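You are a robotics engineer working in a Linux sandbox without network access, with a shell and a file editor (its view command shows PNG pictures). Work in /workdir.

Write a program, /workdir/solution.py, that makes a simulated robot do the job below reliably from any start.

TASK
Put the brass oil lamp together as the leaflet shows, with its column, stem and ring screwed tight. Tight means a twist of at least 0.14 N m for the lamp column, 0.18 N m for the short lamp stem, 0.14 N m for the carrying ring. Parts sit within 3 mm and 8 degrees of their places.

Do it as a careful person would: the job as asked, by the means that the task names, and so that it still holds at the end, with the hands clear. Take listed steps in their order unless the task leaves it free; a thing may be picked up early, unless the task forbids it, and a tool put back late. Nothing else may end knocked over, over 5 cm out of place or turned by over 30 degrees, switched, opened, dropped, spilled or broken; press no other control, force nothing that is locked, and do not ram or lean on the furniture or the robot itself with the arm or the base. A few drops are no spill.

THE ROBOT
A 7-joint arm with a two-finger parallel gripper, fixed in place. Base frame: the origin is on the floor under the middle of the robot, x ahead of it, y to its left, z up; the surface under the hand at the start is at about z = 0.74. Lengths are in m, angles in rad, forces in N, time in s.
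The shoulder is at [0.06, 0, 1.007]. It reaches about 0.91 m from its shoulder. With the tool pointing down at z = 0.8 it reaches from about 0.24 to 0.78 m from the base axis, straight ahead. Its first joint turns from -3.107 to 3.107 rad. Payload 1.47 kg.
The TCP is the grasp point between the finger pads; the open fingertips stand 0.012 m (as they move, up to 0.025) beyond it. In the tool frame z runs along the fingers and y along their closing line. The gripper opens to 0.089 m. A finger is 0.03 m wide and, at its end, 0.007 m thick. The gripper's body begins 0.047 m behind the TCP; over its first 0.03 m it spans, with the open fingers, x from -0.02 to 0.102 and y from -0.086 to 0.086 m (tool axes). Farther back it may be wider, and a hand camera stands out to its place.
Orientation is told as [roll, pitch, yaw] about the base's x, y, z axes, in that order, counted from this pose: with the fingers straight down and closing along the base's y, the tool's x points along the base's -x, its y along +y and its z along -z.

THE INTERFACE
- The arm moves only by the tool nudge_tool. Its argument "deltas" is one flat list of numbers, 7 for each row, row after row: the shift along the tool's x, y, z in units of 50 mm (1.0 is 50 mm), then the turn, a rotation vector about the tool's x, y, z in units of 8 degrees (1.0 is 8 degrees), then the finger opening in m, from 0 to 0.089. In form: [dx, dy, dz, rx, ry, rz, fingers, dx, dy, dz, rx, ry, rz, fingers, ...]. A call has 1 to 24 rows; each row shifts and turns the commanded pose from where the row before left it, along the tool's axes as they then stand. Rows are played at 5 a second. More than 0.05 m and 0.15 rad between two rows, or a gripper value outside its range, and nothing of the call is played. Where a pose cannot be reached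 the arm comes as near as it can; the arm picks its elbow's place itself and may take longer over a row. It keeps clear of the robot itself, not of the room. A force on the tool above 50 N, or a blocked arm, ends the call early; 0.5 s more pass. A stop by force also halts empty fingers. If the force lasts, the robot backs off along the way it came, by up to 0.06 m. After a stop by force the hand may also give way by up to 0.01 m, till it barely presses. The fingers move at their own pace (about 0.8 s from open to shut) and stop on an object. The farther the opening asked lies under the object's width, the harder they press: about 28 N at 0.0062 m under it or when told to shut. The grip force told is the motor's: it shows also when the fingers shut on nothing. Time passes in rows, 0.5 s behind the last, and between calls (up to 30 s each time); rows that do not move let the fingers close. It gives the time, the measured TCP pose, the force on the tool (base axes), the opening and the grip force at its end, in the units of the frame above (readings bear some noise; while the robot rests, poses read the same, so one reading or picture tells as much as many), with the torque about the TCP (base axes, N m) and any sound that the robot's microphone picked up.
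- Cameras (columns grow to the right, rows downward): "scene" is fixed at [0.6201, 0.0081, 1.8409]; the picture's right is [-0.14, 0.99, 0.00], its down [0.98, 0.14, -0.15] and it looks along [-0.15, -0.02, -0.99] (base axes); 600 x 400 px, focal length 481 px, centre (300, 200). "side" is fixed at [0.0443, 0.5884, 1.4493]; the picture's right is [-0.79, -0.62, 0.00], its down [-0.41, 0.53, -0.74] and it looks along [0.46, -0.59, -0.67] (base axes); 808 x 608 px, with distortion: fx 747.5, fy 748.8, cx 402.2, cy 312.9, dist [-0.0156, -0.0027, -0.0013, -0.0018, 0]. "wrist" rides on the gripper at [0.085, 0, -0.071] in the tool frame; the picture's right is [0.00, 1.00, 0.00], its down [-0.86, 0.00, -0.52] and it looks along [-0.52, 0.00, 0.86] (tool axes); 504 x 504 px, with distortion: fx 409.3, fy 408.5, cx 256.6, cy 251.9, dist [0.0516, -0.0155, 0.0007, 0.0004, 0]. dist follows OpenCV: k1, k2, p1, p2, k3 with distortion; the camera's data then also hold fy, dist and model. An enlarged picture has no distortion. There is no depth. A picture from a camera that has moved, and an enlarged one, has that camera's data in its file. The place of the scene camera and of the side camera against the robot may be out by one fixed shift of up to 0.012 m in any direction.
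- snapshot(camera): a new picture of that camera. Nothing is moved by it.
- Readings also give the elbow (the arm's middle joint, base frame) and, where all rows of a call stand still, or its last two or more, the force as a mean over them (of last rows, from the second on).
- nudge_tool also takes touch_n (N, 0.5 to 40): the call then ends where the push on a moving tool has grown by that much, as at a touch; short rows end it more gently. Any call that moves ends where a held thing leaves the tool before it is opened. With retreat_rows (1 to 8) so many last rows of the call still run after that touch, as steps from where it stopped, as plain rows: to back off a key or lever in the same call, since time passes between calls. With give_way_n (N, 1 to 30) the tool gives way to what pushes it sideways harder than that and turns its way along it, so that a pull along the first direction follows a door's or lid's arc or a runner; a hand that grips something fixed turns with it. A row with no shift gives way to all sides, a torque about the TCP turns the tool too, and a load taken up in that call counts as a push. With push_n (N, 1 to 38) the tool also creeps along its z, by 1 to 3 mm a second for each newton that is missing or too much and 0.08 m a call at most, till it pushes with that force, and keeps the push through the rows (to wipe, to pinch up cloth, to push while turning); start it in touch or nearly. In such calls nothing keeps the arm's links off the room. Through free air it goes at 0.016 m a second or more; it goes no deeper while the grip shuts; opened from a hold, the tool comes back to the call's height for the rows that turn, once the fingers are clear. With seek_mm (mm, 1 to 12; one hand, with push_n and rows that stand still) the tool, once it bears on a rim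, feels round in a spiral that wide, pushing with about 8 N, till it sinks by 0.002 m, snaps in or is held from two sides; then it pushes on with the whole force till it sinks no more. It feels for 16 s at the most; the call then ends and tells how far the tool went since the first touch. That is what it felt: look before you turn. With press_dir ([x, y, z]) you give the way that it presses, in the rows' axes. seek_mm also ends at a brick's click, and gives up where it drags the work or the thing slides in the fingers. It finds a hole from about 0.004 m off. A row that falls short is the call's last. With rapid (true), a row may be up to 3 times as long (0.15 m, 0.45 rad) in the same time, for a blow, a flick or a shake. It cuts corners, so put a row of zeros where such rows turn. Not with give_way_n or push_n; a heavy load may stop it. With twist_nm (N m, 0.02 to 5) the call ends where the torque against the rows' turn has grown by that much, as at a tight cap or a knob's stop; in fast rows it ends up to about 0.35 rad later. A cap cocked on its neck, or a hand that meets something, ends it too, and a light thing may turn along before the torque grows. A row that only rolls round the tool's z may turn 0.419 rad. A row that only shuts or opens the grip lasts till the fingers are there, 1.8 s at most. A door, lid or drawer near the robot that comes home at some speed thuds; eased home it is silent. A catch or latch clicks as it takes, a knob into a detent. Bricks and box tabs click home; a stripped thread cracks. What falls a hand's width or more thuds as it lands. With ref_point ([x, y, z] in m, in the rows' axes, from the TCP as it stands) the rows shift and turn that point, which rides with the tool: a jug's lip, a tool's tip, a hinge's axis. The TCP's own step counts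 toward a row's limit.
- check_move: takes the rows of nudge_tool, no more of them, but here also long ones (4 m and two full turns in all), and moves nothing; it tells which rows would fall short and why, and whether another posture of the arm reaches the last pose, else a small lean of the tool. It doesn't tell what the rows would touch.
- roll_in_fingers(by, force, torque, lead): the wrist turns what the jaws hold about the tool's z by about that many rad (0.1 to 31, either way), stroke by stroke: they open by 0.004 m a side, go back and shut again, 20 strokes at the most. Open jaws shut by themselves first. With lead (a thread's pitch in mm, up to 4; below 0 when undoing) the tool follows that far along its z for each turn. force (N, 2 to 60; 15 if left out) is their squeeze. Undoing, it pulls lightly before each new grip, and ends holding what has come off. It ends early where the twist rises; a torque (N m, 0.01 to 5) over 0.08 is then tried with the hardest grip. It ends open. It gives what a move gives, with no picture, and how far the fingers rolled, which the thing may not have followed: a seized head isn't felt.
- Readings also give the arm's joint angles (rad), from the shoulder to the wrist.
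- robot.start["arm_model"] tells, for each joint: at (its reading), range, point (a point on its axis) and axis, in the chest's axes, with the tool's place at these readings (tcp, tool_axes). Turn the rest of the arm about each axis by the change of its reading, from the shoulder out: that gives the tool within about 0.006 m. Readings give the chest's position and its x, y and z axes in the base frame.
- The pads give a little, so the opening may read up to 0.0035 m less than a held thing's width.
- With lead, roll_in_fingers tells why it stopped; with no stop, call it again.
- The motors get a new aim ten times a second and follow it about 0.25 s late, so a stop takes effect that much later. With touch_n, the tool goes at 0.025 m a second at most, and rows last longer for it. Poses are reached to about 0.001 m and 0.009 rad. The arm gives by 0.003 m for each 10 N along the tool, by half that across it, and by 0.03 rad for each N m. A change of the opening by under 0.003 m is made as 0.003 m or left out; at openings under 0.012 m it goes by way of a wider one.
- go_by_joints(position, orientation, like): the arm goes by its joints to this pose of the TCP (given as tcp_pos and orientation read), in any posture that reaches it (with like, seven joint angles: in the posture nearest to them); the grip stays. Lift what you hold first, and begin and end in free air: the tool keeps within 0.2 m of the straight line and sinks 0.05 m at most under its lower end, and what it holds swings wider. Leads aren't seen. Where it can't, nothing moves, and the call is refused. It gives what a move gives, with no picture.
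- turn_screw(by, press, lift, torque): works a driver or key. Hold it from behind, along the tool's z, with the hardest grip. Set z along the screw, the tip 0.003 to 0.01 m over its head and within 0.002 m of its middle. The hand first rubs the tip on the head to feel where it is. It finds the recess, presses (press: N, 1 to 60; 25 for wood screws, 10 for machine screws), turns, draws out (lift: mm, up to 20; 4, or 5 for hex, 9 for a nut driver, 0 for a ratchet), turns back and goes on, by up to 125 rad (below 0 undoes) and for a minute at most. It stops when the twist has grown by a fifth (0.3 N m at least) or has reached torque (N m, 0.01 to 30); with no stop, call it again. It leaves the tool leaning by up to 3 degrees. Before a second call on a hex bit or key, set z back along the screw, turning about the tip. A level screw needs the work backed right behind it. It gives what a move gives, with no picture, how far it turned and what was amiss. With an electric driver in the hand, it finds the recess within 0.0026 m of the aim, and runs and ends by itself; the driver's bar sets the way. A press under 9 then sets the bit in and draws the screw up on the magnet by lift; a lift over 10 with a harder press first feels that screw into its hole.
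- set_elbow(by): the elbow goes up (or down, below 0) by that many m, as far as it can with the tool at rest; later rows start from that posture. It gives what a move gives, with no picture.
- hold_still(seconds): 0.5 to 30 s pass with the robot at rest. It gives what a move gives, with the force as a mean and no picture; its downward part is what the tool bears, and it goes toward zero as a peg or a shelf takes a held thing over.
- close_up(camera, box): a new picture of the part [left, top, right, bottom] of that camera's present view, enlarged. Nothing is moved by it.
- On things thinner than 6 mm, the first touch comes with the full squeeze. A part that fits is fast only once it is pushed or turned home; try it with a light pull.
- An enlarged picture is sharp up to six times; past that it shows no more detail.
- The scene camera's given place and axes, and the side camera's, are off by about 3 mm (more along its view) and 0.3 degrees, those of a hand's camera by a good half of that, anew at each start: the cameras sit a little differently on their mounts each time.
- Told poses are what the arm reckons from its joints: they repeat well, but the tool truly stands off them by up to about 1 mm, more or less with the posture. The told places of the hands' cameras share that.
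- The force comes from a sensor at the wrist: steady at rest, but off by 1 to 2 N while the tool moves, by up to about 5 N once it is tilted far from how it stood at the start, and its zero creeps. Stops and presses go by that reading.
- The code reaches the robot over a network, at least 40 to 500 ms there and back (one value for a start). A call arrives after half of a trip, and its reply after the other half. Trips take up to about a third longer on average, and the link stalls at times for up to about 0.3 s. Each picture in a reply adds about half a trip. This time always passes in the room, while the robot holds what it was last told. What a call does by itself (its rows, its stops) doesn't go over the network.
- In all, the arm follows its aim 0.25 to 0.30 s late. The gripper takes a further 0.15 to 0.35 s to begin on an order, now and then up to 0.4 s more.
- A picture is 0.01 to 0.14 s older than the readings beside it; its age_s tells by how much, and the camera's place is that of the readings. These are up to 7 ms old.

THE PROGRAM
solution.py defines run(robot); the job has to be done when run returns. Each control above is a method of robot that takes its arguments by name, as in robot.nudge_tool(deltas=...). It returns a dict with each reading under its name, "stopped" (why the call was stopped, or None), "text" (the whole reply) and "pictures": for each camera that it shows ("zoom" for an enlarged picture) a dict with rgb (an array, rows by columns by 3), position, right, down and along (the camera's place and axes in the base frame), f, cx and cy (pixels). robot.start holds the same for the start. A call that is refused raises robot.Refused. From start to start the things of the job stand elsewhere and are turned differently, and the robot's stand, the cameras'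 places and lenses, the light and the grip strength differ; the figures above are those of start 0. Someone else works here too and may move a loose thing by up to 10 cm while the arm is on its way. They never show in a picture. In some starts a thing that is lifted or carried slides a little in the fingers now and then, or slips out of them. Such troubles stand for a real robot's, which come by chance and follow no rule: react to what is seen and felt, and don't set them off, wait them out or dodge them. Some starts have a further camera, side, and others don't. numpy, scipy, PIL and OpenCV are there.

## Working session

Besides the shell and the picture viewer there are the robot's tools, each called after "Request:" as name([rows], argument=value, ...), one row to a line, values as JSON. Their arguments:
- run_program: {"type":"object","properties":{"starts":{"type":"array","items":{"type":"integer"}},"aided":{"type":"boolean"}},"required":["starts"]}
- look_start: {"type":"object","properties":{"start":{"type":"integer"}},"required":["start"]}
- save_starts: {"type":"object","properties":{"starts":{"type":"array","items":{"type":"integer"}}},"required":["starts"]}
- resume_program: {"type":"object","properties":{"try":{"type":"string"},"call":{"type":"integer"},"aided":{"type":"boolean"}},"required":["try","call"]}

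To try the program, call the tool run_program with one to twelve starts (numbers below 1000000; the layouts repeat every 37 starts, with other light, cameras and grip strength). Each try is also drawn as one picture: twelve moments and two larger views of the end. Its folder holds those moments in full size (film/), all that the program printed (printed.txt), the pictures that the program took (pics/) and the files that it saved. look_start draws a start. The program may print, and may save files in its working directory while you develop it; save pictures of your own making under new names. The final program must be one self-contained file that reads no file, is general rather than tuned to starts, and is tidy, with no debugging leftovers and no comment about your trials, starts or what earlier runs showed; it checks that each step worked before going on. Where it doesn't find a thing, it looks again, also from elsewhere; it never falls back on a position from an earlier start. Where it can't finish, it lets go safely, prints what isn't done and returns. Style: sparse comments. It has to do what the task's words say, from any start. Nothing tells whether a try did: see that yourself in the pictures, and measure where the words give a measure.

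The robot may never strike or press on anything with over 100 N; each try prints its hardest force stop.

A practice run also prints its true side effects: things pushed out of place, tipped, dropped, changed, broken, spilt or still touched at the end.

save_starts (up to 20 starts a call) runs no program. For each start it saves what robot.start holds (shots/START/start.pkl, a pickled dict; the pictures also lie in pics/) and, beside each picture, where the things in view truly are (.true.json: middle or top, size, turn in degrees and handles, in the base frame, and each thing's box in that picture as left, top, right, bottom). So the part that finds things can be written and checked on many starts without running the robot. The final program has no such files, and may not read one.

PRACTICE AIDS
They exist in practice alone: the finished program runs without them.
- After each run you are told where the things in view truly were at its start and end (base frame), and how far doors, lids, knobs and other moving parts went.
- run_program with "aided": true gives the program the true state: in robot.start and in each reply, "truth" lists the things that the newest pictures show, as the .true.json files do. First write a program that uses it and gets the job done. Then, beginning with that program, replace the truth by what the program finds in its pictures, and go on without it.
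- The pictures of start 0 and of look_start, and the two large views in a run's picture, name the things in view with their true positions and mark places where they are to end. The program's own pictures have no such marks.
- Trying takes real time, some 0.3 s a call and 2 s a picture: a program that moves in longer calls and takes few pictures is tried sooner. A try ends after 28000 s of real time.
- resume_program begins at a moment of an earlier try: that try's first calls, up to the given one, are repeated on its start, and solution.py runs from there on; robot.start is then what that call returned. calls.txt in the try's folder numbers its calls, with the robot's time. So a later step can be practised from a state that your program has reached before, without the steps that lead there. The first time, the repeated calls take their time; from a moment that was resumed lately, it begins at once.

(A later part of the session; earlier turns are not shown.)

```bash
cd /workdir && cat dev/hook.py && grep -n "def \|^class " src/f_job.py && grep -n "sink(0.038)" src/*.py
```

```text
_p = []
for _r in np.arange(0.3, 0.93, 0.015):
    for _a in range(-76, 77, 2): _p.append(job.arm.chain.shoulder * [1, 1, 0] + _r * level(_a * DEG) + PLANE * Z)
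job.places = np.array(_p); job.margins = np.zeros(len(_p)); job.stale = True
9:class Bench:
12:    def __init__(self, robot):
22:    def loose(self, kind):
25:    def lamp(self, *kinds):
28:    def missing(self):
32:    def trial(self, pics, things, slack, reach=5 * MM, axes=np.eye(3), guess=np.eye(4)):
38:    def measure(self, pics, thing, reach=5 * MM):
57:    def slot_is_filled(self, shade, pic):
67:    def detect(self, view, kinds, known, pic=None):
79:    def overview(self):
98:    def survey(self):
112:    def refresh(self, pic):
137:    def search(self, kind):
151:    def in_sight(self, thing):
156:        def hidden(eye):
162:    def locate(self, kind, preference=lambda thing: 0):
192:    def calibrate(self, foot, pic):
215:    def match_cameras(self):
225:    def track_lamp(self, pics, reach=8 * MM):
252:    def find_lamp(self):
267:    def lamp_view(self):
284:class Job(Bench):
285:    def __init__(self, robot):
290:    def to_do(self):
297:    def step(self):
316:    def work(self):
335:    def give_up(self):
342:    def lower_and_let_go(self):
346:    def begin(self):
360:    def to_vet(self):
364:    def vet(self, thing):
370:        def cost(part, more):
384:    def fetch(self, kind):
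385:        def ease(thing):
395:    def presume(self, kind):
401:    def take(self, thing, pic):
415:    def ways_out(self, thing):
422:        def room(ways):
427:        def merits(ways):
432:        def merit(way, there):
444:    def drag(self, thing):
454:        def clear(hover, q):
474:    def pick(self, thing, grasp, pic):
510:    def feel_for_table(self):
519:    def check_hold(self):
544:    def let_go(self):
551:    def spots(self, thing, rest=None):
568:    def placing(self, seats):
571:    def put_down(self):
588:    def seats(self, kind):
608:    def deliver(self):
623:    def stand_up(self, shade):
627:        def tipped(angle):
647:    def aim(self, seat):
672:    def height_over(self, seat):
675:    def sink(self, by):
680:    def insert(self, seat):
704:    def twist(self, thing, angle, rest=0, **options):
715:    def tighten(self, thing, zero):
733:    def screw(self, thing):
740:        def grip(across, higher=0.0):
777:    def proper_place(self, thing):
784:    def sits_right(self, pic, thing):
794:    def side_look(self, thing, angles, distance=0.25, margin=0.02):
802:    def confirm(self, thing):
825:    def inspect(self):
837:def resting(thing):
845:def run(robot):
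src/f_job.py:466:            if self.sink(0.038):
```

```bash
cd /workdir && sed -n 1,420p src/f_job.py
```

```text
# ---------------------------------------------------------------- knowing where things are

FLAT = [0.01, 0.01, 0.0006, 0.003, 0.003]
FIXED = 1e-4
AXIAL = ('foot', 'column', 'lid', 'stem')
ON_FONT = ('font', 'wick holder', 'shade')


class Bench:
    """What is known of the things on the table, and the looks that keep it so."""

    def __init__(self, robot):
        self.things = []
        self.arm = Arm(robot, self.things)
        self.scene_error = np.zeros(3)
        self.places = np.array([self.arm.chain.shoulder * [1, 1, 0] + r * level(a * DEG) + PLANE * Z
                                for r in np.arange(0.3, 0.93, 0.015) for a in range(-76, 77, 2)])
        self.margins = np.zeros(len(self.places))
        self.emptied = []
        self.stale, self.lamp_moved, self.calibrated = True, False, False

    def loose(self, kind):
        return [t for t in self.things if t.kind == kind and not t.fitted]

    def lamp(self, *kinds):
        return [t for t in self.things if t.fitted and (t.kind in kinds or not kinds)]

    def missing(self):
        kinds = [t.kind for t in self.things]
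        return [kind for kind, n in INVENTORY.items() for _ in range(n - kinds.count(kind))]

    def trial(self, pics, things, slack, reach=5 * MM, axes=np.eye(3), guess=np.eye(4)):
        """How well these things fit the pictures at best, and the motion that takes them there."""
        copies = [Thing(t.kind, guess @ t.T) for t in things]
        score = fit(pics, copies, slack, [t for t in self.things if t not in things], reach, axes)
        return score, copies[0].T @ inverse(things[0].T)

    def measure(self, pics, thing, reach=5 * MM):
        """Fits a loose thing to the pictures, within the ways that it can rest."""
        spin = FIXED if thing.kind in ROUND else 0.2
        if thing.upright:
            thing.T = about(thing.centre, swung(thing.T[:3, 2], Z)) @ thing.T if not thing.aloft else thing.T
            slack, axes = FLAT + [spin], np.eye(3)
        else:
            slack, axes = [0.01, 0.01, 0.005, spin, 0.2, 0.2], frame(Z, thing.T[:3, 2], Z)[:3, :3]
        score = fit(pics, [thing], slack, self.things, reach, axes)
        if thing.kind == 'shade' and abs(thing.T[2, 1]) > 0.99 and thing.centre[2] < TABLE + 9 * MM:
            along = turn((heading(thing.T[:3, 2]) + np.pi / 2) * Z)
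            laid = on_table('shade', shift(thing.centre) @ along @ rest_poses('shade')[0][0]) @ inverse(thing.T)
            as_laid, motion = self.trial(pics, [thing], [0.01, 0.01, FIXED, FIXED, FIXED, 0.2], 2 * MM, guess=laid)
            if not as_laid < score - 0.06:
                thing.T, score = motion @ thing.T, as_laid
        if not thing.upright and thing.points[:, 2].min() < TABLE:
            thing.T = on_table(thing.kind, thing.T)
        return score

    def slot_is_filled(self, shade, pic):
        """Whether a shade stands in this slot of its block; without a close picture, whether one was left there."""
        place = shade.T[:3, 3]
        if pic is None:
            return all(np.linalg.norm(place - empty) > 0.03 for empty in self.emptied)
        score = self.measure([pic], shade, 7 * MM)
        if score < 0.3:
            self.emptied.append(place)
        return score > 0.65

    def detect(self, view, kinds, known, pic=None):
        found = find(view, [kind for kind in kinds if SHAPES[kind].colour in ('paper', 'wood')], known)
        for shade in [shade for t in known + found if t.kind == 'shade block' for shade in shades_in(t)]:
            others = [t for t in known + found if t.kind == 'shade']
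            if (len(others) < INVENTORY['shade'] and all(np.linalg.norm(t.centre - shade.centre) > 0.03 for t in others)
                    and self.slot_is_filled(shade, pic)):
                found.append(shade)
        left = list(kinds)
        for thing in found:
            left.remove(thing.kind)
        return found + find(view, [kind for kind in left if 'brass' in SHAPES[kind].colour], known + found)

    def overview(self):
        """The table as the scene camera shows it, the arm being swung aside."""
        arm, pics = self.arm, []
        if not self.things:
            pics = arm.scene_pictures()
            arm.slide(max(0, 1.08 - arm.T[2, 3]) * Z, step=0.04)
        for side in sorted((-1.45, 1.45), key=lambda a: abs(a - arm.q[0])):
            out = level(side)
            goals = [frame(-Z, out, arm.chain.shoulder * [1, 1, 0] + r * out + 1.08 * Z) for r in (0.46, 0.52, 0.4)]
            try:
                arm.go_to_one(goals, [0, 1, 2])
            except Setback:
                continue
            pics += arm.scene_pictures()
        pics = pics or arm.scene_pictures()
        for pic in pics:
            pic.C = shift(-self.scene_error) @ pic.C
        return plan_view(pics)

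    def survey(self):
        """Finds the loose things anew."""
        view = self.overview()
        before = [t for t in self.things if not t.fitted and t is not self.arm.held
                  and view.shows(apply(t.T, t.shape.corners)).mean() > 0.7]
        self.things[:] = [t for t in self.things if t not in before]
        for new in self.detect(view, self.missing(), list(self.things)):
            same = [t for t in before if t.kind == new.kind and t.kind not in PERIOD
                    and np.linalg.norm(t.centre - new.centre) < 0.006 and t.T[:3, 2] @ new.T[:3, 2] > 0.9]
            self.things.append(same[0] if same else new)
        self.margins = np.maximum(self.margins, table_margins(view, self.things, self.places))
        self.stale = False
        trace('survey; missing', self.missing(), pic=view, things=self.things)  #DBG

    def refresh(self, pic):
        """Brings the loose things that a picture from the hand shows up to date."""
        doubtful = {}
        for thing in [t for t in self.things if not t.fitted and t is not self.arm.held]:
            share = pic.shows(thing.points).mean()
            if share > 0.1:
                before = thing.T
                score = self.measure([pic], thing, 7 * MM)
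                if not score > 0.6:
                    thing.T = before
                    if share > 0.7 and np.isfinite(score) and thing.kind != 'leaflet':
                        doubtful[thing] = score
        kinds = [t.kind for t in doubtful] + [kind for kind in self.missing() if kind != 'leaflet']
        if not kinds:
            return
        self.things[:] = [t for t in self.things if t not in doubtful]
        for new in self.detect(plan_view([pic]), kinds, list(self.things), pic):
            doubtful[new] = np.nan_to_num(self.measure([pic], new, 7 * MM)) - 0.05
        trace('doubtful', [(t.kind, round(float(s), 2), t.centre) for t, s in doubtful.items()], pic=pic, things=self.things + list(doubtful))  #DBG
        for thing in sorted(doubtful, key=doubtful.get, reverse=True):
            twin = any(t.kind == thing.kind and np.linalg.norm(t.centre - thing.centre) < 0.014 for t in self.things)
            if thing.kind in self.missing() and doubtful[thing] > 0.3 and not twin:
                self.things.append(thing)
        self.stale = self.stale or any(t.kind in self.missing() for t in doubtful)

    def search(self, kind):
        """Goes over the table with the hand's camera till a loose thing of this kind is found."""
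        places = [r * level(a * DEG) for r, angles in ((0.4, (-60, -20, 20, 60)), (0.7, (75, 50, 25, 0, -25, -50)))
                  for a in angles]
        for tilt, place in itertools.product((0, 0.55), places):
            try:
                self.arm.look(place + TABLE * Z, 0.45, [slanted(tilt, heading(place) + np.pi / 2)])
            except Setback:
                continue
            self.refresh(self.arm.picture())
            if self.loose(kind):
                return
        raise Missing(f'no {kind} is to be found')

    def in_sight(self, thing):
        """A test for tool poses: whether the hand's camera sees most of the thing from there."""
        points = thing.points[::len(thing.shape.points) // 30 + 1]
        others = [t for t in self.things if t not in (thing, self.arm.held) and t.points[:, 2].max() > TABLE + 0.03]

        def hidden(eye):
            return np.any([t.shape.hides(apply(inverse(t.T), points), apply(inverse(t.T), eye)) for t in others], 0)

        anyway = np.all([hidden(thing.centre - 0.3 * slanted(0.7, angle)) for angle in circle(6)], 0)
        return lambda T, q: np.mean(hidden((T @ self.arm.mount)[:3, 3]) & ~anyway) < 0.3

    def locate(self, kind, preference=lambda thing: 0):
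        """Looks at a loose thing of this kind from above; gives it with the picture."""
        arm = self.arm
        if self.stale or not self.loose(kind):
            self.survey()
        if not self.loose(kind):
            self.search(kind)
        thing = max(self.loose(kind), key=preference)
        sights = [-Z]
        if kind == 'shade' and abs(thing.T[2, 1]) < 0.5:
            sights = [slanted(0.5, heading(side * thing.T[:3, 1])) for side in (-1, 1)]
        for _ in range(2):
            arm.look(thing.centre, 0.28, sights, self.in_sight(thing))
            if arm.width < 0.012:
                arm.spread(0.05)
            self.refresh(arm.picture())
            if self.stale or not self.loose(kind):
                break
            place = thing.centre
            thing = min(self.loose(kind), key=lambda t: np.linalg.norm(t.centre - place))
            if np.linalg.norm(thing.centre - place) < 0.06:
                pic = arm.picture(thing.centre, thing.shape.radius + 0.012)
                score = self.measure([pic], thing)
                trace('locate', kind, score, thing.centre, lean(thing.T @ DOWN) / DEG, pic=pic, things=[thing])  #DBG
                if score > 0.55:
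                    return thing, pic
                self.things.remove(thing)
                break
        raise Setback(f'the {kind} cannot be made out')

    def calibrate(self, foot, pic):
        """Measures the foot, and how the hand's camera truly sits, from views all round it."""
        arm, pics = self.arm, [pic]
        out = unit((foot.centre - arm.chain.shoulder) * [1, 1, 0])
        leans = np.arange(0, 41, 5) * DEG
        for height, rolls in ((0.16, (2.0, -2.0)), (0.07, (-2.0, 0, 2.0))):
            arm.go_to_one([frame(slanted(a, heading(out)), out, foot.centre) @ shift(-(height + 0.008) * Z)
                           for a in leans], 10 * leans, margin=0.015)
            for roll in rolls:
                try:
                    arm.travel(np.r_[arm.q[:6], roll], arm.T @ turn((roll - arm.q[6]) * Z))
                except Setback:
                    continue
                pics.append(arm.picture(foot.centre, 0.085))
        scores = [self.trial([pic], [foot], FLAT + [FIXED], 4 * MM)[0] for pic in pics]
        if len(pics) < 4 or not np.min(scores) > 0.6:
            raise Setback('the foot was not seen from all round')
        told = pic.C
        score = fit(pics, [foot], [0.005, 0.005, 0.0003, 1e-3, 1e-3, FIXED], lens=[0.001] * 3 + [0.004] * 3)
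        arm.lens = arm.lens @ inverse(told) @ pic.C
        self.calibrated = True
        trace('lens', score, scores, arm.lens[:3, 3] * 1000, rotvec(arm.lens) / DEG, foot.T[:3, 3], self.scene_error, np.median(arm.offsets, 0) * 1000)  #DBG

    def match_cameras(self):
        """Takes the scene camera's error from where the hand's camera sees the foot."""
        for foot in self.loose('foot'):
            self.arm.look(foot.centre, 0.3)
            score, motion = self.trial([self.arm.picture()], [foot], [0.02, 0.02, 0.0003, 1e-3, 1e-3, FIXED], 0.022)
            if score > 0.7:
                self.scene_error = (foot.centre - apply(motion, foot.centre)) * [1, 1, 0]
                for thing in self.things:
                    thing.T = shift(-self.scene_error) @ thing.T

    def track_lamp(self, pics, reach=8 * MM):
        """Fits the lamp to the pictures; its font and its ring may have turned as well."""
        core = [t for t in self.lamp(*AXIAL) if t.checked]
        score, motion = self.trial(pics, core, [reach, reach, 0.3 * MM] + [FIXED] * 3, reach)
        way = (apply(motion, core[0].centre) - core[0].centre) * [1, 1, 0]
        self.lamp_moved = not score > 0.55
        trace('track', score, way * 1000)  #DBG
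        if self.lamp_moved:
            raise Setback('the lamp is not where it was')
        if np.linalg.norm(way) < 2 * MM:
            for pic in pics:
                pic.C = shift(-way) @ pic.C
        else:
            for thing in self.lamp():
                thing.T = shift(way) @ thing.T
        for part in self.lamp('font', 'ring'):
            best = (0.55, 0)
            for angle in sorted(np.arange(-80, 91, 10) * DEG, key=abs):
                score, motion = self.trial(pics, [part], [0.4 * MM] * 3 + [0.002, 0.002, 0.1], 7 * MM,
                                           guess=about(part.centre, turn(angle * Z)))
                best = max(best, (np.nan_to_num(score), rotvec(motion)[2]))
                if best[0] > 0.75:
                    break
            trace(part.kind, 'turned', best[0], best[1] / DEG, angle / DEG)  #DBG
            for thing in self.lamp(*ON_FONT) if part.kind == 'font' else [part]:
                thing.T = about(part.centre, turn(best[1] * Z)) @ thing.T

    def find_lamp(self):
        arm, foot = self.arm, self.lamp('foot')[0]
        for take in (self.lamp_view, self.overview):
            known = [t for t in self.things if not t.fitted and np.linalg.norm(t.centre - foot.centre) > 0.2]
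            for seen in find(take(), ['foot'], known):
                way = (seen.centre - foot.centre) * [1, 1, 0]
                for thing in self.lamp():
                    thing.T = shift(way) @ thing.T
                arm.look(foot.centre, 0.42)
                try:
                    return self.track_lamp([arm.picture()], 0.022)
                except Setback:
                    continue
        raise Setback('the lamp is not to be found')

    def lamp_view(self):
        self.arm.look(self.lamp('foot')[0].centre, 0.45)
        return plan_view([self.arm.picture()])


# ---------------------------------------------------------------- the job

PITCH = 1.25 * MM
THREAD = 3 * PITCH
# For each screwed part: the twist asked for, and the width and the fingertips' height at which it is turned.
SCREWED = {'column': (0.14, 32, 56.5), 'stem': (0.18, 27, 19), 'ring': (0.14, 8, 33)}
# For each part on the lamp's axis: its height above the table, and how far it slides over the part below.
STACK = {'column': (32, 12), 'font': (92, 65.5), 'lid': (126, 31.5), 'stem': (146, 11.5), 'ring': (196, 12)}
STEPS = ['column', 'font', 'lid', 'stem', 'ring'] + ['wick holder'] * 4 + ['shade'] * 2
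PATIENCE = 900


class Job(Bench):
    def __init__(self, robot):
        super().__init__(robot)
        self.grasp, self.tried, self.misses = None, [], 0
        self.vetted, self.inspected, self.aimed_at = [], False, np.zeros(3)

    def to_do(self):
        left = list(STEPS)
        for thing in self.lamp(*STEPS):
            if thing.checked:
                left.remove(thing.kind)
        return left

    def step(self):
        unchecked = [t for t in self.lamp() if not t.checked]
        if self.arm.held and not self.lamp_moved:
            self.deliver()
        elif not self.lamp():
            self.begin()
        elif self.lamp_moved:
            self.find_lamp()
        elif unchecked and unchecked[0].kind in SCREWED and not unchecked[0].tight and not self.misses:
            self.screw(unchecked[0])
        elif unchecked:
            self.confirm(unchecked[0])
        elif self.to_vet():
            self.vet(self.to_vet()[0])
        elif self.to_do():
            self.fetch(self.to_do()[0])
        else:
            self.inspect()

    def work(self):
        """Goes step by step till the lamp is finished, or till too many steps in a row have brought nothing."""
        least, reason, idle, since = len(STEPS), None, 0, self.arm.reply['time_s']
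        while self.to_do() or not self.inspected:
            if idle > 60 or self.arm.reply['time_s'] > since + PATIENCE:
                return reason or 'it made no headway'
            try:
                self.step()
            except (Setback, self.arm.robot.Refused) as setback:
                trace('SETBACK', setback)  #DBG
                if str(setback) != reason:
                    print(f'Setback: {setback}.')
                reason = str(setback)
            idle += 1
            if len(self.to_do()) < least:
                least, reason, idle, since = len(self.to_do()), None, 0, self.arm.reply['time_s']
                self.tried, self.arm.shunned = [], []
        return None

    def give_up(self):
        """Leaves what the hand holds on the table, or else on whatever is below it."""
        for release in (self.put_down, self.lower_and_let_go):
            with contextlib.suppress(Setback, self.arm.robot.Refused):
                if self.arm.held:
                    release()

    def lower_and_let_go(self):
        self.sink(self.arm.held.points[:, 2].min() - TABLE)
        self.let_go()

    def begin(self):
        """Takes the foot as the lamp's start; one too far out to be worked on from above is brought nearer first."""
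        self.arm.fingers(OPEN)
        if not self.things:
            self.survey()
            self.match_cameras()
        foot, pic = self.locate('foot')
        if not self.calibrated:
            self.calibrate(foot, pic)
        if np.linalg.norm((foot.centre - self.arm.chain.shoulder)[:2]) > 0.645:
            self.take(foot, pic)
        else:
            foot.T, foot.fitted, foot.checked = shift([*foot.T[:2, 3], TABLE]), True, True

    def to_vet(self):
        early = len(self.lamp()) == 1
        return [t for t in self.things if early and t.kind in STEPS[1:] and t not in self.vetted]

    def vet(self, thing):
        """Moves a part away early if the finished lamp would be in the way of taking it."""
        foot = self.lamp('foot')[0].T[:3, 3]
        planned = [Thing(kind, shift(foot + height * MM * Z) @ turn((heading(foot) + np.pi / 2) * Z))
                   for kind, (height, _) in STACK.items()]

        def cost(part, more):
            return grasp_cost(self.arm, part, Obstacles([t for t in self.things if t is not part] + more))

        self.vetted.append(thing)
        if cost(thing, planned) > 3:
            thing, pic = self.locate(thing.kind, lambda t: -np.linalg.norm(t.centre - thing.centre))
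            trace('NOTE vet', thing.kind, thing.centre, cost(thing, planned), cost(thing, []))  #DBG
            if cost(thing, planned) > min(cost(thing, []) + 1, 20):
                if len(self.tried) < 4:
                    self.vetted.pop()
                self.take(thing, pic)

    # ------------------------------------------------------------ taking and putting down

    def fetch(self, kind):
        def ease(thing):
            failures = sum(np.linalg.norm(T[:3, 3] - thing.centre) < 0.03 for T in self.tried)
            return thing.aloft - np.linalg.norm(thing.centre - self.arm.chain.shoulder) - 0.15 * failures

        try:
            self.take(*self.locate(kind, ease))
        except Missing:
            self.presume(kind)
            raise

    def presume(self, kind):
        """Takes a missing part to have fallen into the seat last aimed at, till a look says otherwise."""
        thing = Thing(kind, min(self.seats(kind), key=lambda seat: np.linalg.norm(seat.T[:3, 3] - self.aimed_at)).T)
        thing.fitted, self.misses = True, 1
        self.things.append(thing)

    def take(self, thing, pic):
        """Picks a thing up; where only the corners of the pads could do that, it is drawn into the open first."""
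        arm, tried, spots = self.arm, self.tried, self.spots(thing)
        grasp = plan(arm, thing, self.seats(thing.kind), tried) or plan(arm, thing, spots, tried)
        if grasp is None:
            tried.append(shift(thing.centre))
            if len(tried) % 6 and self.drag(thing):
                return
            grasp = plan(arm, thing, spots, tried, shallow=True)
        if grasp is None:
            raise Setback(f'the {thing.kind} cannot be taken where it lies')
        tried.append(thing.T @ grasp.G)
        self.pick(thing, grasp, pic)

    def ways_out(self, thing):
        """Free ways over the table, the best first, that bring the thing toward the open and within easy reach."""
        points, out = thing.points[::len(thing.shape.points) // 150 + 1], thing.centre - self.arm.chain.shoulder
        others = [t for t in self.things if t is not thing
                  and np.linalg.norm(t.centre - thing.centre) < t.shape.radius + thing.shape.radius + 0.3]
        steps, table = np.arange(0.015, 0.16, 0.015)[:, None], cKDTree(self.places)
```

```bash
cd /workdir && sed -n 420,870p src/f_job.py
```

```text
        steps, table = np.arange(0.015, 0.16, 0.015)[:, None], cKDTree(self.places)

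        def room(ways):
            there = (points + ways[:, None]).reshape(-1, 3)
            depths = [t.shape.depth(apply(inverse(t.T), there)).reshape(len(ways), -1).max(1) for t in others]
            return np.column_stack([self.margins[table.query(thing.centre + ways)[1]] - 0.03, *np.negative(depths)])

        def merits(ways):
            gaps, far = room(ways), np.linalg.norm((out + ways)[:, :2], axis=1)
            free = np.logical_and.accumulate((gaps >= least).all(1))
            return (np.minimum(gaps[:, 1:] - 0.045, 0).sum(1) - 0.4 * np.maximum(far - 0.55, 0))[free]

        def merit(way, there):
            later = merits(way - 1.5 * steps[::2] * unit((out + way) * [1, 1, 0])).max(initial=-np.inf) - 0.015
            beyond = np.linalg.norm((out + way)[:2]) - max(np.linalg.norm(out[:2]), 0.72)
            return max(there, later) - 1.5 * max(beyond, 0) + 0.02 * np.linalg.norm(way)

        least, found = np.minimum(room(np.zeros((1, 3))), 3 * MM) - 0.7 * MM, []
        for ways in (steps * level(angle) for angle in circle(48) + len(self.tried)):
            rated = [(merit(way, there), *way) for way, there in zip(ways, merits(ways))]
            found += [max(rated)] if rated else []
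        trace('NOTE ways', np.round(sorted(found, reverse=True)[:4], 3).tolist())  #DBG
        return [np.array(way) for _, *way in sorted(found, reverse=True)]

    def drag(self, thing):
        """Presses the shut fingertips on a thing and draws it into the open; gives whether there was a way."""
        arm, obstacles, boxes = self.arm, self.arm.obstacles(thing), hand_boxes(0)
        top = min(thing.points, key=lambda point: np.linalg.norm((point - thing.centre)[:2]) - point[2])
        goals = []
        for tilt, angle, roll in itertools.product((0, 20, 32, 44, 56), circle(18), circle(4)):
            T = frame(slanted(tilt * DEG, angle), level(angle + roll), top)
            tips = apply(T, box_corners(boxes[:2]).reshape(-1, 3))
            goals.append(shift(top + 0.03 * Z - tips[tips[:, 2] < tips[:, 2].min() + MM].mean(0)) @ T)

        def clear(hover, q):
            path = [shift(share * way - 0.03 * Z) @ hover for share in np.linspace(0, 1, 8)]
            return arm.follows(q, path, obstacles) and all(
                obstacles.hand_gap(T, boxes[4:]) > 6 * MM and obstacles.hand_gap(T, boxes[:4]) > 0 for T in path)

        arm.fingers(0)
        for way in self.ways_out(thing)[:10]:
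            try:
                arm.go_to_one(goals, 2 * lean(np.array(goals)), 0.015, clear)
            except Setback:
                continue
            trace('NOTE drag', thing.kind, top, way, lean(arm.T) / DEG)  #DBG
            if self.sink(0.038):
                arm.slide(way, step=0.008, push_n=5, press_dir=(-Z @ arm.T[:3, :3]).tolist())
                thing.T = shift(way) @ thing.T
                trace('dragged', arm.reply['ft_force'], arm.T[:3, 3])  #DBG
            arm.slide(0.04 * Z)
            return True
        return False

    def pick(self, thing, grasp, pic):
        arm, self.grasp = self.arm, grasp
        arm.spread(grasp.opening)
        arm.go_near(grasp.q, thing.T @ grasp.G @ shift(-BACK_OFF * Z))
        if arm.opening != grasp.opening:
            arm.fingers(grasp.opening)
        before = thing.centre
        close = arm.picture(thing.centre, thing.shape.radius + 0.012)
        self.measure([pic, close], thing, 3 * MM)
        score = support([close], [thing], self.things)
        trace('pick', thing.kind, score, (thing.centre - before) * 1000, 'lean', lean(arm.T) / DEG, grasp.pad, grasp.width, arm.q, pic=close, things=[thing])  #DBG
        if score < 0.5 or np.linalg.norm(thing.centre - before) > 6 * MM:
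            raise Setback(f'the {thing.kind} is not where it was')
        goal = thing.T @ grasp.G
        lowest = apply(goal, box_corners(grasp.shut[:2]))[..., 2].min()
        goal = shift(max(0, TABLE + 1.0 * MM - lowest) * Z) @ goal
        arm.move(goal @ shift(-0.035 * Z), rest=0)
        if arm.move(goal, step=0.004, touch_n=7) and np.linalg.norm(arm.T[:3, 3] - goal[:3, 3]) > 2.5 * MM:
            self.let_go()
            raise Setback(f'the hand met something on its way to the {thing.kind}')
        if thing.flat:
            self.feel_for_table()
        arm.fingers(0)
        trace('shut', arm.width, arm.reply['grip_force'], arm.reply['ft_force'], (arm.T[:3, 3] - goal[:3, 3]) * 1000)  #DBG
        if not -4.5 * MM < arm.width - grasp.width < 2.5 * MM:
            self.let_go()
            raise Setback(f'the fingers missed the {thing.kind}')
        arm.hold = inverse(arm.T) @ thing.T
        arm.hold[1, 3] = inverse(grasp.G)[1, 3]
        arm.held, arm.held_width = thing, arm.width
        self.misses = 0
        if thing.kind == 'shade':
            self.emptied.append(thing.T[:3, 3])
        arm.slide((0.08 if thing.aloft else 0.04) * Z, step=0.01)
        self.check_hold()

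    def feel_for_table(self):
        """Sets the fingertips so that they just brush the table when shut; they reach farther as they close."""
        arm = self.arm
        growth = (fingertip(self.grasp.width) - fingertip(arm.width)) * np.cos(lean(arm.T))
        z0 = arm.T[2, 3]  #DBG
        if self.sink(growth + 5 * MM):
            trace('NOTE table', (arm.T[2, 3] - z0) * 1000, growth * 1000, arm.reply['ft_force'])  #DBG
            arm.slide((growth - 0.4 * MM) * Z)

    def check_hold(self):
        """Measures how the thing lies in the fingers; a plate held by its faces shows the camera too little."""
        arm, thing, grasp = self.arm, self.arm.held, self.grasp
        if grasp.width < 3 * MM:
            return
        pics, axes = [arm.picture(thing.centre, thing.shape.radius + 0.012)], arm.T[:3, :3]
        score, motion = self.trial(pics, [thing], [0.6 * MM, 0.3 * MM, 0.6 * MM, 0.006, 0.015, 0.006], 2 * MM, axes)
        firm = score  #DBG
        pivot, bar = apply(arm.T, (grasp.pad[0], 0, fingertip(grasp.width) - grasp.pad[1])), score + 0.06
        for angle, drop in itertools.product((0, -12, 12, -25, 25, -40, 40), (0, 0.007)):
            if not score < 0.88:
                break
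            guess = shift(-drop * Z) @ about(pivot, turn(angle * DEG * axes[:, 1]))
            slid = self.trial(pics, [thing], [4 * MM, 0.5 * MM, 4 * MM, 0.02, 0.15, 0.02], 5 * MM, axes, guess)
            if slid[0] > bar:
                score, motion = slid
                bar = score + 0.02
        trace('hold', thing.kind, firm, score, (apply(motion, thing.centre) - thing.centre) @ axes * 1000, rotvec(motion) @ axes / DEG, arm.width, pic=pics[0], things=[Thing(thing.kind, motion @ thing.T)])  #DBG
        if score < 0.6:
            self.misses += 2
            raise Setback(f'the {thing.kind} is not seen in the fingers')
        thing.T = motion @ thing.T
        arm.hold = inverse(arm.T) @ thing.T
        grasp.G = inverse(arm.hold)

    def let_go(self):
        arm = self.arm
        arm.held = None
        arm.fingers(self.grasp.opening)
        arm.slide(4 * MM * Z, rest=0)
        arm.move(arm.T @ shift(-BACK_OFF * Z), step=0.012)

    def spots(self, thing, rest=None):
        """Free places on the table, within easy reach, where the thing could rest."""
        places, margins = self.places, self.margins - thing.shape.radius
        room = self.arm.obstacles(thing).tree.query(places)[0] - thing.shape.radius
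        out = np.linalg.norm((places - self.arm.chain.shoulder)[:, :2], axis=1)
        prices = 25 * np.maximum(0.06 - room, 0) + 30 * np.maximum(0.06 - margins, 0) + 6 * np.maximum(out - 0.53, 0)
        prices += np.linalg.norm(places - thing.centre, axis=1)
        prices[(np.minimum(room, margins) < 0.012) | (out > 0.635)] = np.inf
        rest, seats, chosen = resting(thing) if rest is None else rest, [], []
        for i in np.argsort(prices):
            if np.isfinite(prices[i]) and len(chosen) < 5 and all(np.linalg.norm(places[i] - p) > 0.06 for p in chosen):
                chosen.append(places[i])
                for angle in circle(12):
                    T = on_table(thing.kind, shift(places[i]) @ turn(angle * Z) @ rest)
                    seats.append(Seat(T, 0.0, 2 * MM, prices[i] + 1.0 * (1 + T[:3, 2] @ unit(places[i] * [1, 1, 0]))))
        return seats

    def placing(self, seats):
        return best_placing(self.arm, [(0, self.grasp)], seats, self.arm.obstacles())[2] if seats else None

    def put_down(self):
        """Sets the held thing down on the table."""
        arm, thing, grasp = self.arm, self.arm.held, self.grasp
        hanging = swung(arm.T[:3, 2], -Z) @ shift(-thing.centre) @ thing.T
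        raised = [Seat(seat.above(0.01), 0.0, price=seat.price) for seat in self.spots(thing, hanging)]
        seat = self.placing(self.spots(thing)) or self.placing(raised)
        if seat is None:
            raise Setback(f'there is no place to put the {thing.kind} down')
        arm.go_near(seat.q, seat.above(STANDOFF) @ grasp.G)
        arm.move(seat.above(8 * MM) @ grasp.G, step=0.012)
        arm.slide(-0.024 * Z, step=1.5 * MM, touch_n=4, rest=0)
        thing.T = on_table(thing.kind, shift(thing.centre) @ resting(thing))
        trace('put down', thing.kind, thing.centre)  #DBG
        self.let_go()

    # ------------------------------------------------------------ fitting parts

    def seats(self, kind):
        if not self.lamp() or kind != self.to_do()[0]:
            return []
        foot = self.lamp('foot')[0].T
        if kind in STACK:
            height, entry = np.multiply(STACK[kind], MM)
            free = THREAD * (kind in SCREWED)
            across = heading(foot[:3, 3] - self.arm.chain.shoulder) + np.pi / 2
            return [Seat(shift(foot[:3, 3] + (height + free) * Z) @ turn(a * Z), entry - free,
                         price=(kind == 'font') * abs(wrap(a - across, np.pi))) for a in circle(24)]
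        font = self.lamp('font')[0].T
        if kind == 'wick holder':
            seats = [Seat(font @ cup @ shift(24 * MM * Z) @ turn(a * Z), 12 * MM, 2 * MM)
                     for cup in CUPS for a in circle(18)]
        else:
            seats = [Seat(font @ slot @ shift(19.7 * MM * Z) @ turn(a * Z), 16.5 * MM)
                     for slot in SLOTS for a in circle(2)]
        taken = [t.T[:2, 3] for t in self.lamp(kind)]
        return [seat for seat in seats if all(np.linalg.norm(place - seat.T[:2, 3]) > 0.02 for place in taken)]

    def deliver(self):
        arm, thing = self.arm, self.arm.held
        seat = self.placing(self.seats(thing.kind)) if self.misses < 4 else None
        if seat is None:
            return self.put_down()
        self.misses, self.aimed_at = self.misses + 1, seat.T[:3, 3]
        self.aim(seat)
        if not self.insert(seat):
            arm.slide((seat.entry + HOVER - self.height_over(seat)) * Z, step=0.005)
            raise Setback(f'the {thing.kind} does not go in')
        thing.T, thing.fitted, self.misses, self.inspected = seat.T, True, 0, False
        if thing.kind == 'shade' and self.grasp.width > 3 * MM:
            self.stand_up(thing)
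        self.let_go()

    def stand_up(self, shade):
        """A shade may tip against the wall of its slot as the fingers open; they then take it and set it upright."""
        arm, start, axis = self.arm, self.arm.T, shade.T[:3, 0]

        def tipped(angle):
            return about(apply(shade.T, 4 * MM * Z), turn(angle * axis))

        arm.held = None
        for again in range(4):
            arm.fingers(self.grasp.opening)
            pic = arm.picture(shade.centre, 0.06)
            pic.cluttered = True
            fits = [self.trial([pic], [shade], [MM] * 3 + [0.03] * 3, 3 * MM, guess=tipped(angle))
                    for angle in (0, -3 * DEG, 3 * DEG)]
            score, motion = max(fits, key=lambda result: np.nan_to_num(result[0]))
            tilt = rotvec(motion) @ axis
            trace('NOTE tipped', score, tilt / DEG, pic=pic, things=[Thing('shade', motion @ shade.T)])  #DBG
            if not (score > 0.8 and 1.7 * DEG < abs(tilt) < 7 * DEG):
                return
            if again:
                arm.move(start, step=0.003)
            arm.fingers(0)
            arm.move(tipped(-tilt) @ arm.T, step=0.002, touch_n=5)

    def aim(self, seat):
        """Brings the held part over its seat, measuring both on the way."""
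        arm, grasp, kind = self.arm, self.grasp, self.arm.held.kind
        arm.go_near(seat.q, seat.above(seat.entry + STANDOFF) @ grasp.G)
        planned, pics = grasp.G, []
        for height, radius in ((STANDOFF, 0.075), (HOVER, 0.06)):
            if pics:
                arm.move(seat.above(seat.entry + height) @ grasp.G, step=0.012)
            pics.append(arm.picture(seat.above(seat.entry)[:3, 3], radius))
            self.check_hold()
            if (np.linalg.norm(rotvec(inverse(planned) @ grasp.G)) > 4 * DEG
                    or np.linalg.norm(planned[:3, 3] - grasp.G[:3, 3]) > 3 * MM):
                self.misses -= 0.5
                raise Setback(f'the {kind} has shifted in the fingers')
        parts = self.lamp() if kind in STACK else self.lamp('font')
        slack = [2 * MM, 2 * MM, 0.4 * MM] + ([FIXED] * 3 if kind in STACK else [0.004, 0.004, 0.03])
        score, motion = self.trial(pics, parts, slack, 3 * MM)
        trace('target', score, (apply(motion, seat.T[:3, 3]) - seat.T[:3, 3]) * 1000, rotvec(motion) / DEG, arm.q, pic=pics[-1], things=[Thing(t.kind, motion @ t.T) for t in parts] + [arm.held])  #DBG
        if score < 0.45:
            self.lamp_moved = True
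            arm.slide(STANDOFF * Z)
            raise Setback('the lamp is not where it was')
        if np.isfinite(score):
            seat.T = motion @ seat.T

    def height_over(self, seat):
        return self.arm.held.T[2, 3] - seat.T[2, 3]

    def sink(self, by):
        """Lowers the hand by so much at most; gives whether it met something."""
        far = by > 0.02
        return bool(self.arm.slide(-by * Z, step=(2.5 if far else 1.2) * MM, touch_n=6 if far else 4, rest=0))

    def insert(self, seat):
        """Lowers the held part into its seat, feeling round wherever it catches."""
        arm = self.arm
        for _ in range(2):
            arm.move(seat.above(seat.entry + 2.5 * MM) @ self.grasp.G, step=0.005)
        seeks = 0
        for way in (min(seat.entry + 4.5 * MM, 0.015), None, None, None, None):
            caught = self.sink(way or self.height_over(seat) + 3.5 * MM)
            height = self.height_over(seat)
            trace('sink', caught, height * 1000, arm.reply['ft_force'], arm.reply['wrist_torque'])  #DBG
            if caught and height > seat.fall + 2.5 * MM:
                if seeks > 2:
                    break
                seeks += 1
                arm.play([np.zeros(6)] * 2, push_n=8, seek_mm=3, press_dir=(-Z @ arm.T[:3, :3]).tolist())
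                trace('SEEK', height * 1000, self.height_over(seat) * 1000, (arm.held.T[:3, 3] - seat.T[:3, 3]) * 1000, arm.reply['stopped'])  #DBG
                if self.height_over(seat) > height - 1.5 * MM:
                    break
            if self.height_over(seat) <= seat.fall + (2.5 if caught else 1.0) * MM:
                return self.height_over(seat) > -2.7 * MM
        return False

    # ------------------------------------------------------------ screwing

    def twist(self, thing, angle, rest=0, **options):
        """Turns the gripped part along its thread; gives whether a rising torque stopped that."""
        arm, start, n = self.arm, self.arm.T, int(angle / 0.35) + 1
        row = np.array([0, 0, PITCH / (2 * np.pi), 0, 0, 1]) * angle / n
        stopped = arm.play([row] * n + [np.zeros(6)] * rest, **options)
        turned = wrap(rotvec(inverse(start) @ arm.T)[2] - angle / 2) + angle / 2
        left = thing.T[2, 3] - self.proper_place(thing)[2, 3]
        thing.T = shift(-min(turned * PITCH / (2 * np.pi), left) * Z) @ thing.T @ turn(-turned * Z)
        trace('twist', angle, turned, arm.reply['wrist_torque'], arm.reply['ft_force'], arm.T[:3, 3] * 1000, arm.width, arm.q[6])  #DBG
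        return 'torque' in (stopped or '')

    def tighten(self, thing, zero):
        """Turns on in small steps, reading the twist at rest. Pressing down keeps the foot still.

        The twist passes through the threads below, which a stroke may have slackened, so it has to do for them too.
        """
        arm, twists, tight = self.arm, [], False
        needed = 1.35 * max(SCREWED[part.kind][0] for part in self.lamp(*SCREWED))
        arm.slide(-2 * MM * Z)
        while not tight and len(twists) < 26 and arm.q[6] < 2.85:
            self.twist(thing, 0.04, rest=2)
            twists.append(arm.reply['wrist_torque'][2] - zero)
            tight = twists[-1] >= 1.25 * needed or (len(twists) > 2 and min(twists[-3:]) >= needed)
        trace('NOTE tight', thing.kind, tight, needed, zero, np.round(twists, 2))  #DBG
        arm.slide(2 * MM * Z)
        if tight:
            print(f'The {thing.kind} is tight at {twists[-1]:.2f} N m.')
        return tight

    def screw(self, thing):
        """Turns a part home from above, stroke by stroke, and tightens it."""
        arm = self.arm
        _, width, tips = SCREWED[thing.kind]
        width, flat = width * MM, thing.kind == 'ring'
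        clear, rise = 0.058 if flat else width + 0.012, 0.07 if thing.kind == 'column' else 0.045

        def grip(across, higher=0.0):
            return frame(-Z, across, thing.T[:3, 3] + (tips * MM + fingertip(width) + higher) * Z)

        yaw = heading(thing.T[:3, 3] - arm.chain.shoulder) + (0.4 if flat else 2.7)
        if flat:
            yaw -= (yaw - heading(thing.T[:3, 0])) % np.pi
        self.misses += 1
        arm.fingers(clear)
        arm.go_to_one([grip(level(yaw), rise)], [0], margin=0.004)
        try:
            arm.move(grip(level(yaw), 0.008), step=0.015)
            if arm.move(grip(level(yaw)), step=0.002, touch_n=5) and arm.T[2, 3] > grip(X, 2.5 * MM)[2, 3]:
                raise Setback(f'the {thing.kind} stands too high to be screwed')
            snug = False
            for _ in range(16 if flat else 10):
                zero = arm.reply['wrist_torque'][2]
                arm.fingers(0)
                if not -4.5 * MM < arm.width - width < 3 * MM:
                    raise Setback(f'the fingers missed the {thing.kind}')
                if snug:
                    thing.tight, snug = self.tighten(thing, zero), False
                    if thing.tight:
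                        return
                else:
                    snug = self.twist(thing, 2.8 - arm.q[6], twist_nm=0.1)
                arm.fingers(clear)
                back = np.pi * (arm.q[6] > 0.35) if flat else max(arm.q[6] - 1.5, 0) if snug else arm.q[6] + 2.8
                n = int(back / 0.41) + 1
                arm.play([np.array([0, 0, -3 * MM, 0, 0, 0])] + [np.array([0, 0, 0, 0, 0, -back / n])] * n)
                arm.move(grip(arm.T[:3, 0]), rest=2 * snug)
            raise Setback(f'the {thing.kind} does not get tight')
        finally:
            arm.fingers(clear)
            arm.slide(rise * Z)

    # ------------------------------------------------------------ checking

    def proper_place(self, thing):
        """Where a fitted part belongs, turned as it is."""
        if thing.kind not in STACK:
            return thing.T
        place = self.lamp('foot')[0].T[:3, 3] + STACK[thing.kind][0] * MM * Z
        return shift(place) @ turn(heading(thing.T[:3, 0]) * Z)

    def sits_right(self, pic, thing):
        guess = self.proper_place(thing) @ inverse(thing.T)
        spin = FIXED if thing.kind in ROUND else 0.1
        play, tilt = (0.4 * MM, 0.01) if thing.kind in STACK else (1.5 * MM, 0.04)
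        score, motion = self.trial([pic], [thing], [play, play, 4 * MM, tilt, tilt, spin], guess=guess)
        off = (motion @ thing.T)[:3, 3] - (guess @ thing.T)[:3, 3]
        trace('sits', thing.kind, score, off * 1000, rotvec(motion @ inverse(guess)) / DEG, pic=pic, things=[Thing(thing.kind, motion @ thing.T)])  #DBG
        leans = thing.kind == 'shade' and lean(motion @ thing.T @ DOWN) > 2.4 * DEG
        return score > 0.7 and np.linalg.norm(off) < 3 * MM and not leans

    def side_look(self, thing, angles, distance=0.25, margin=0.02):
        arm = self.arm
        arm.look(thing.centre, distance, [slanted(45 * DEG, angle) for angle in angles], self.in_sight(thing))
        pics = [arm.picture(), arm.picture(thing.centre, thing.shape.radius + margin)]
        self.track_lamp(pics)
        pics[1].cluttered = True
        return pics[1]

    def confirm(self, thing):
        """Looks whether a part sits in its place; one that does not is screwed on, taken off or sought."""
        pics, angles = [], circle(12)
        for _ in range(2):
            pics.append(self.side_look(thing, angles))
            if self.sits_right(pics[-1], thing) and (thing.tight or thing.kind not in SCREWED):
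                thing.T, thing.checked = self.proper_place(thing), True
                return
            angles = heading(pics[-1].C[:3, 2]) + np.array([-1.5, 1.5])
        thing.T, slack = self.proper_place(thing), [4 * MM, 4 * MM, 6 * MM, 0.15, 0.15, 0.15]
        fits = [self.trial(pics, [thing], slack, 7 * MM, guess=shift(height * Z))
                for height in np.arange(0, 0.07 if thing.kind == 'font' else 0.035, 0.007)]
        score, motion = max(fits, key=lambda result: np.nan_to_num(result[0]))
        trace('NOTE astray', thing.kind, score, (motion @ thing.T)[:3, 3] - thing.T[:3, 3], rotvec(motion) / DEG, pic=pics[-1], things=[Thing(thing.kind, motion @ thing.T)])  #DBG
        self.misses = 0
        if not score > 0.78:
            self.things.remove(thing)
        elif thing.kind in SCREWED and (motion @ thing.T)[2, 3] < thing.T[2, 3] + THREAD + 3 * MM:
            thing.T, thing.tight = shift(max((motion @ thing.T - thing.T)[2, 3], 0) * Z) @ thing.T, False
        else:
            thing.T, thing.fitted = motion @ thing.T, False
        raise Setback(f'the {thing.kind} does not sit in its place')

    def inspect(self):
        """Looks the lamp over from two sides; a part that is not seen in its place has to be confirmed anew."""
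        stem, doubtful = self.lamp('stem')[0], self.lamp('ring', 'wick holder', 'shade')
        for side in (-1, 1):
            pic = self.side_look(stem, [heading(stem.centre) + 0.8 * side], 0.33, 0.11)
            doubtful = [thing for thing in doubtful if not self.sits_right(pic, thing)]
        for thing in doubtful:
            thing.checked = False
        trace('NOTE inspect', [t.kind for t in doubtful])  #DBG
        self.inspected = True


def resting(thing):
    """The thing's nearest way of resting on a bare table, round the origin."""
    axis = thing.T[:3, 2]
    stands = thing.kind not in LYING or (axis[2] > 0.7 and thing.kind != 'ring')
    tilt = 0 if stands else LYING[thing.kind] * DEG
    return swung(axis, -slanted(tilt, heading(-axis))) @ shift(-thing.centre) @ thing.T


def run(robot):
    job = Job(robot)
    trace(job=job)  #DBG
    reason = job.work()
    if reason:
        job.give_up()
        print(f'Not done: {", ".join(job.to_do()) or "the last look"}; {reason}.')
```

```bash
cd /workdir && ls runs | tail -8; ls runs/059*; grep -a "drag\|ways\|locate ring\|SETBACK" runs/059*/trace.txt | cut -c1-260; cat dev/ev.sh
```

```text
057_start19
058_start38
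058_start40
058_start41
058_start42
058_start47
058_start48
059_start40
calls.txt
dbg
film
film.png
pics
printed.txt
solution.py
state_264.pkl
state_286.pkl
state_294.pkl
state_302.pkl
state_310.pkl
state_319.pkl
state_331.pkl
state_338.pkl
state_349.pkl
state_363.pkl
state_416.pkl
state_420.pkl
state_432.pkl
state_446.pkl
state_451.pkl
state_464.pkl
state_472.pkl
state_483.pkl
state_484.pkl
state_491.pkl
state_502.pkl
state_509.pkl
state_520.pkl
state_534.pkl
state_537.pkl
state_550.pkl
state_565.pkl
state_568.pkl
state_582.pkl
state_597.pkl
state_600.pkl
state_612.pkl
state_638.pkl
state_644.pkl
state_655.pkl
state_672.pkl
state_676.pkl
trace.txt
 552.4 c281 locate ring 0.9333 [0.841 0.273 0.748] 97.74 #38
 557.1 c282 NOTE ways [[-0.14, -0.044, 0.095, 0.0], [-0.147, -0.022, 0.072, 0.0], [-0.152, -0.024, 0.038, 0.0], [-0.154, -0.005, 0.03, 0.0]] 
 560.4 c283 NOTE drag ring [0.83  0.284 0.762] [-0.044  0.095  0.   ] 44 
 568.8 c285 dragged [ 2.1 -1.5  4. ] [0.783 0.369 0.781] 
 574.7 c290 locate ring 0.91 [0.804 0.357 0.748] 98.65 #40
 579.2 c291 NOTE ways [[-0.125, -0.071, 0.078, 0.0], [-0.135, -0.06, 0.086, 0.0], [-0.142, -0.007, 0.013, 0.0], [-0.144, -0.005, 0.014, 0.0]] 
 582.6 c292 NOTE drag ring [0.792 0.368 0.762] [-0.071  0.078  0.   ] 43.77 
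 592.9 c298 locate ring 0.914 [0.804 0.357 0.749] 97.01 #41
 597.6 c299 NOTE ways [[-0.129, -0.067, 0.081, 0.0], [-0.136, -0.056, 0.089, 0.0], [-0.142, -0.006, 0.014, 0.0], [-0.144, 0.006, -0.014, 0.0]] 
 600.6 c300 NOTE drag ring [0.792 0.368 0.762] [-0.067  0.081  0.   ] 44 
 610.9 c306 locate ring 0.9317 [0.804 0.357 0.749] 97.06 #42
 615.1 c307 NOTE ways [[-0.122, -0.073, 0.075, 0.0], [-0.132, -0.063, 0.084, 0.0], [-0.14, -0.059, 0.105, 0.0], [-0.143, -0.006, 0.014, 0.0]] 
 618.2 c308 NOTE drag ring [0.792 0.368 0.762] [-0.073  0.075  0.   ] 43.89 
 628.4 c314 locate ring 0.9077 [0.804 0.357 0.749] 97 #43
 632.8 c315 NOTE ways [[-0.126, -0.07, 0.078, 0.0], [-0.136, -0.059, 0.087, 0.0], [-0.141, -0.007, 0.013, 0.0], [-0.144, -0.005, 0.014, 0.0]] 
 636.0 c316 NOTE drag ring [0.792 0.368 0.762] [-0.07   0.078  0.   ] 44.12 
 644.5 c318 dragged [ 1.1 -1.6  4.6] [0.713 0.45  0.781] 
 650.4 c323 locate ring 0.891 [0.735 0.429 0.749] 96.1 #44
 687.7 c341 locate ring 0.891 [0.413 0.389 0.749] 96.84 #47
 957.9 c484 SETBACK the wick holder slipped out of the fingers 
 968.4 c491 SETBACK the wick holder is not where it was 
#!/bin/bash
# events of a run: ev.sh RUN
for d in /workdir/runs/$(printf %03d $1)_*; do echo "== $d"; 
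awk '/SETBACK|DROP|SOUND|SEEK|doubtful|survey|lens|put down|Not done|Error|Traceback|NOTE/ {print; next} / hold /{ if ($0 ~ /hold wick/) {a=$6;b=$7} else {a=$5;b=$6}; if (a!=b || a<0.85) print; next} / twist / { if ($4<0.9 && $4>0) print }' $d/trace.txt | sed 's/  */ /g; s/\[ /[/g; s/ \]/]/g' | cut -c1-${2:-190}; done
```

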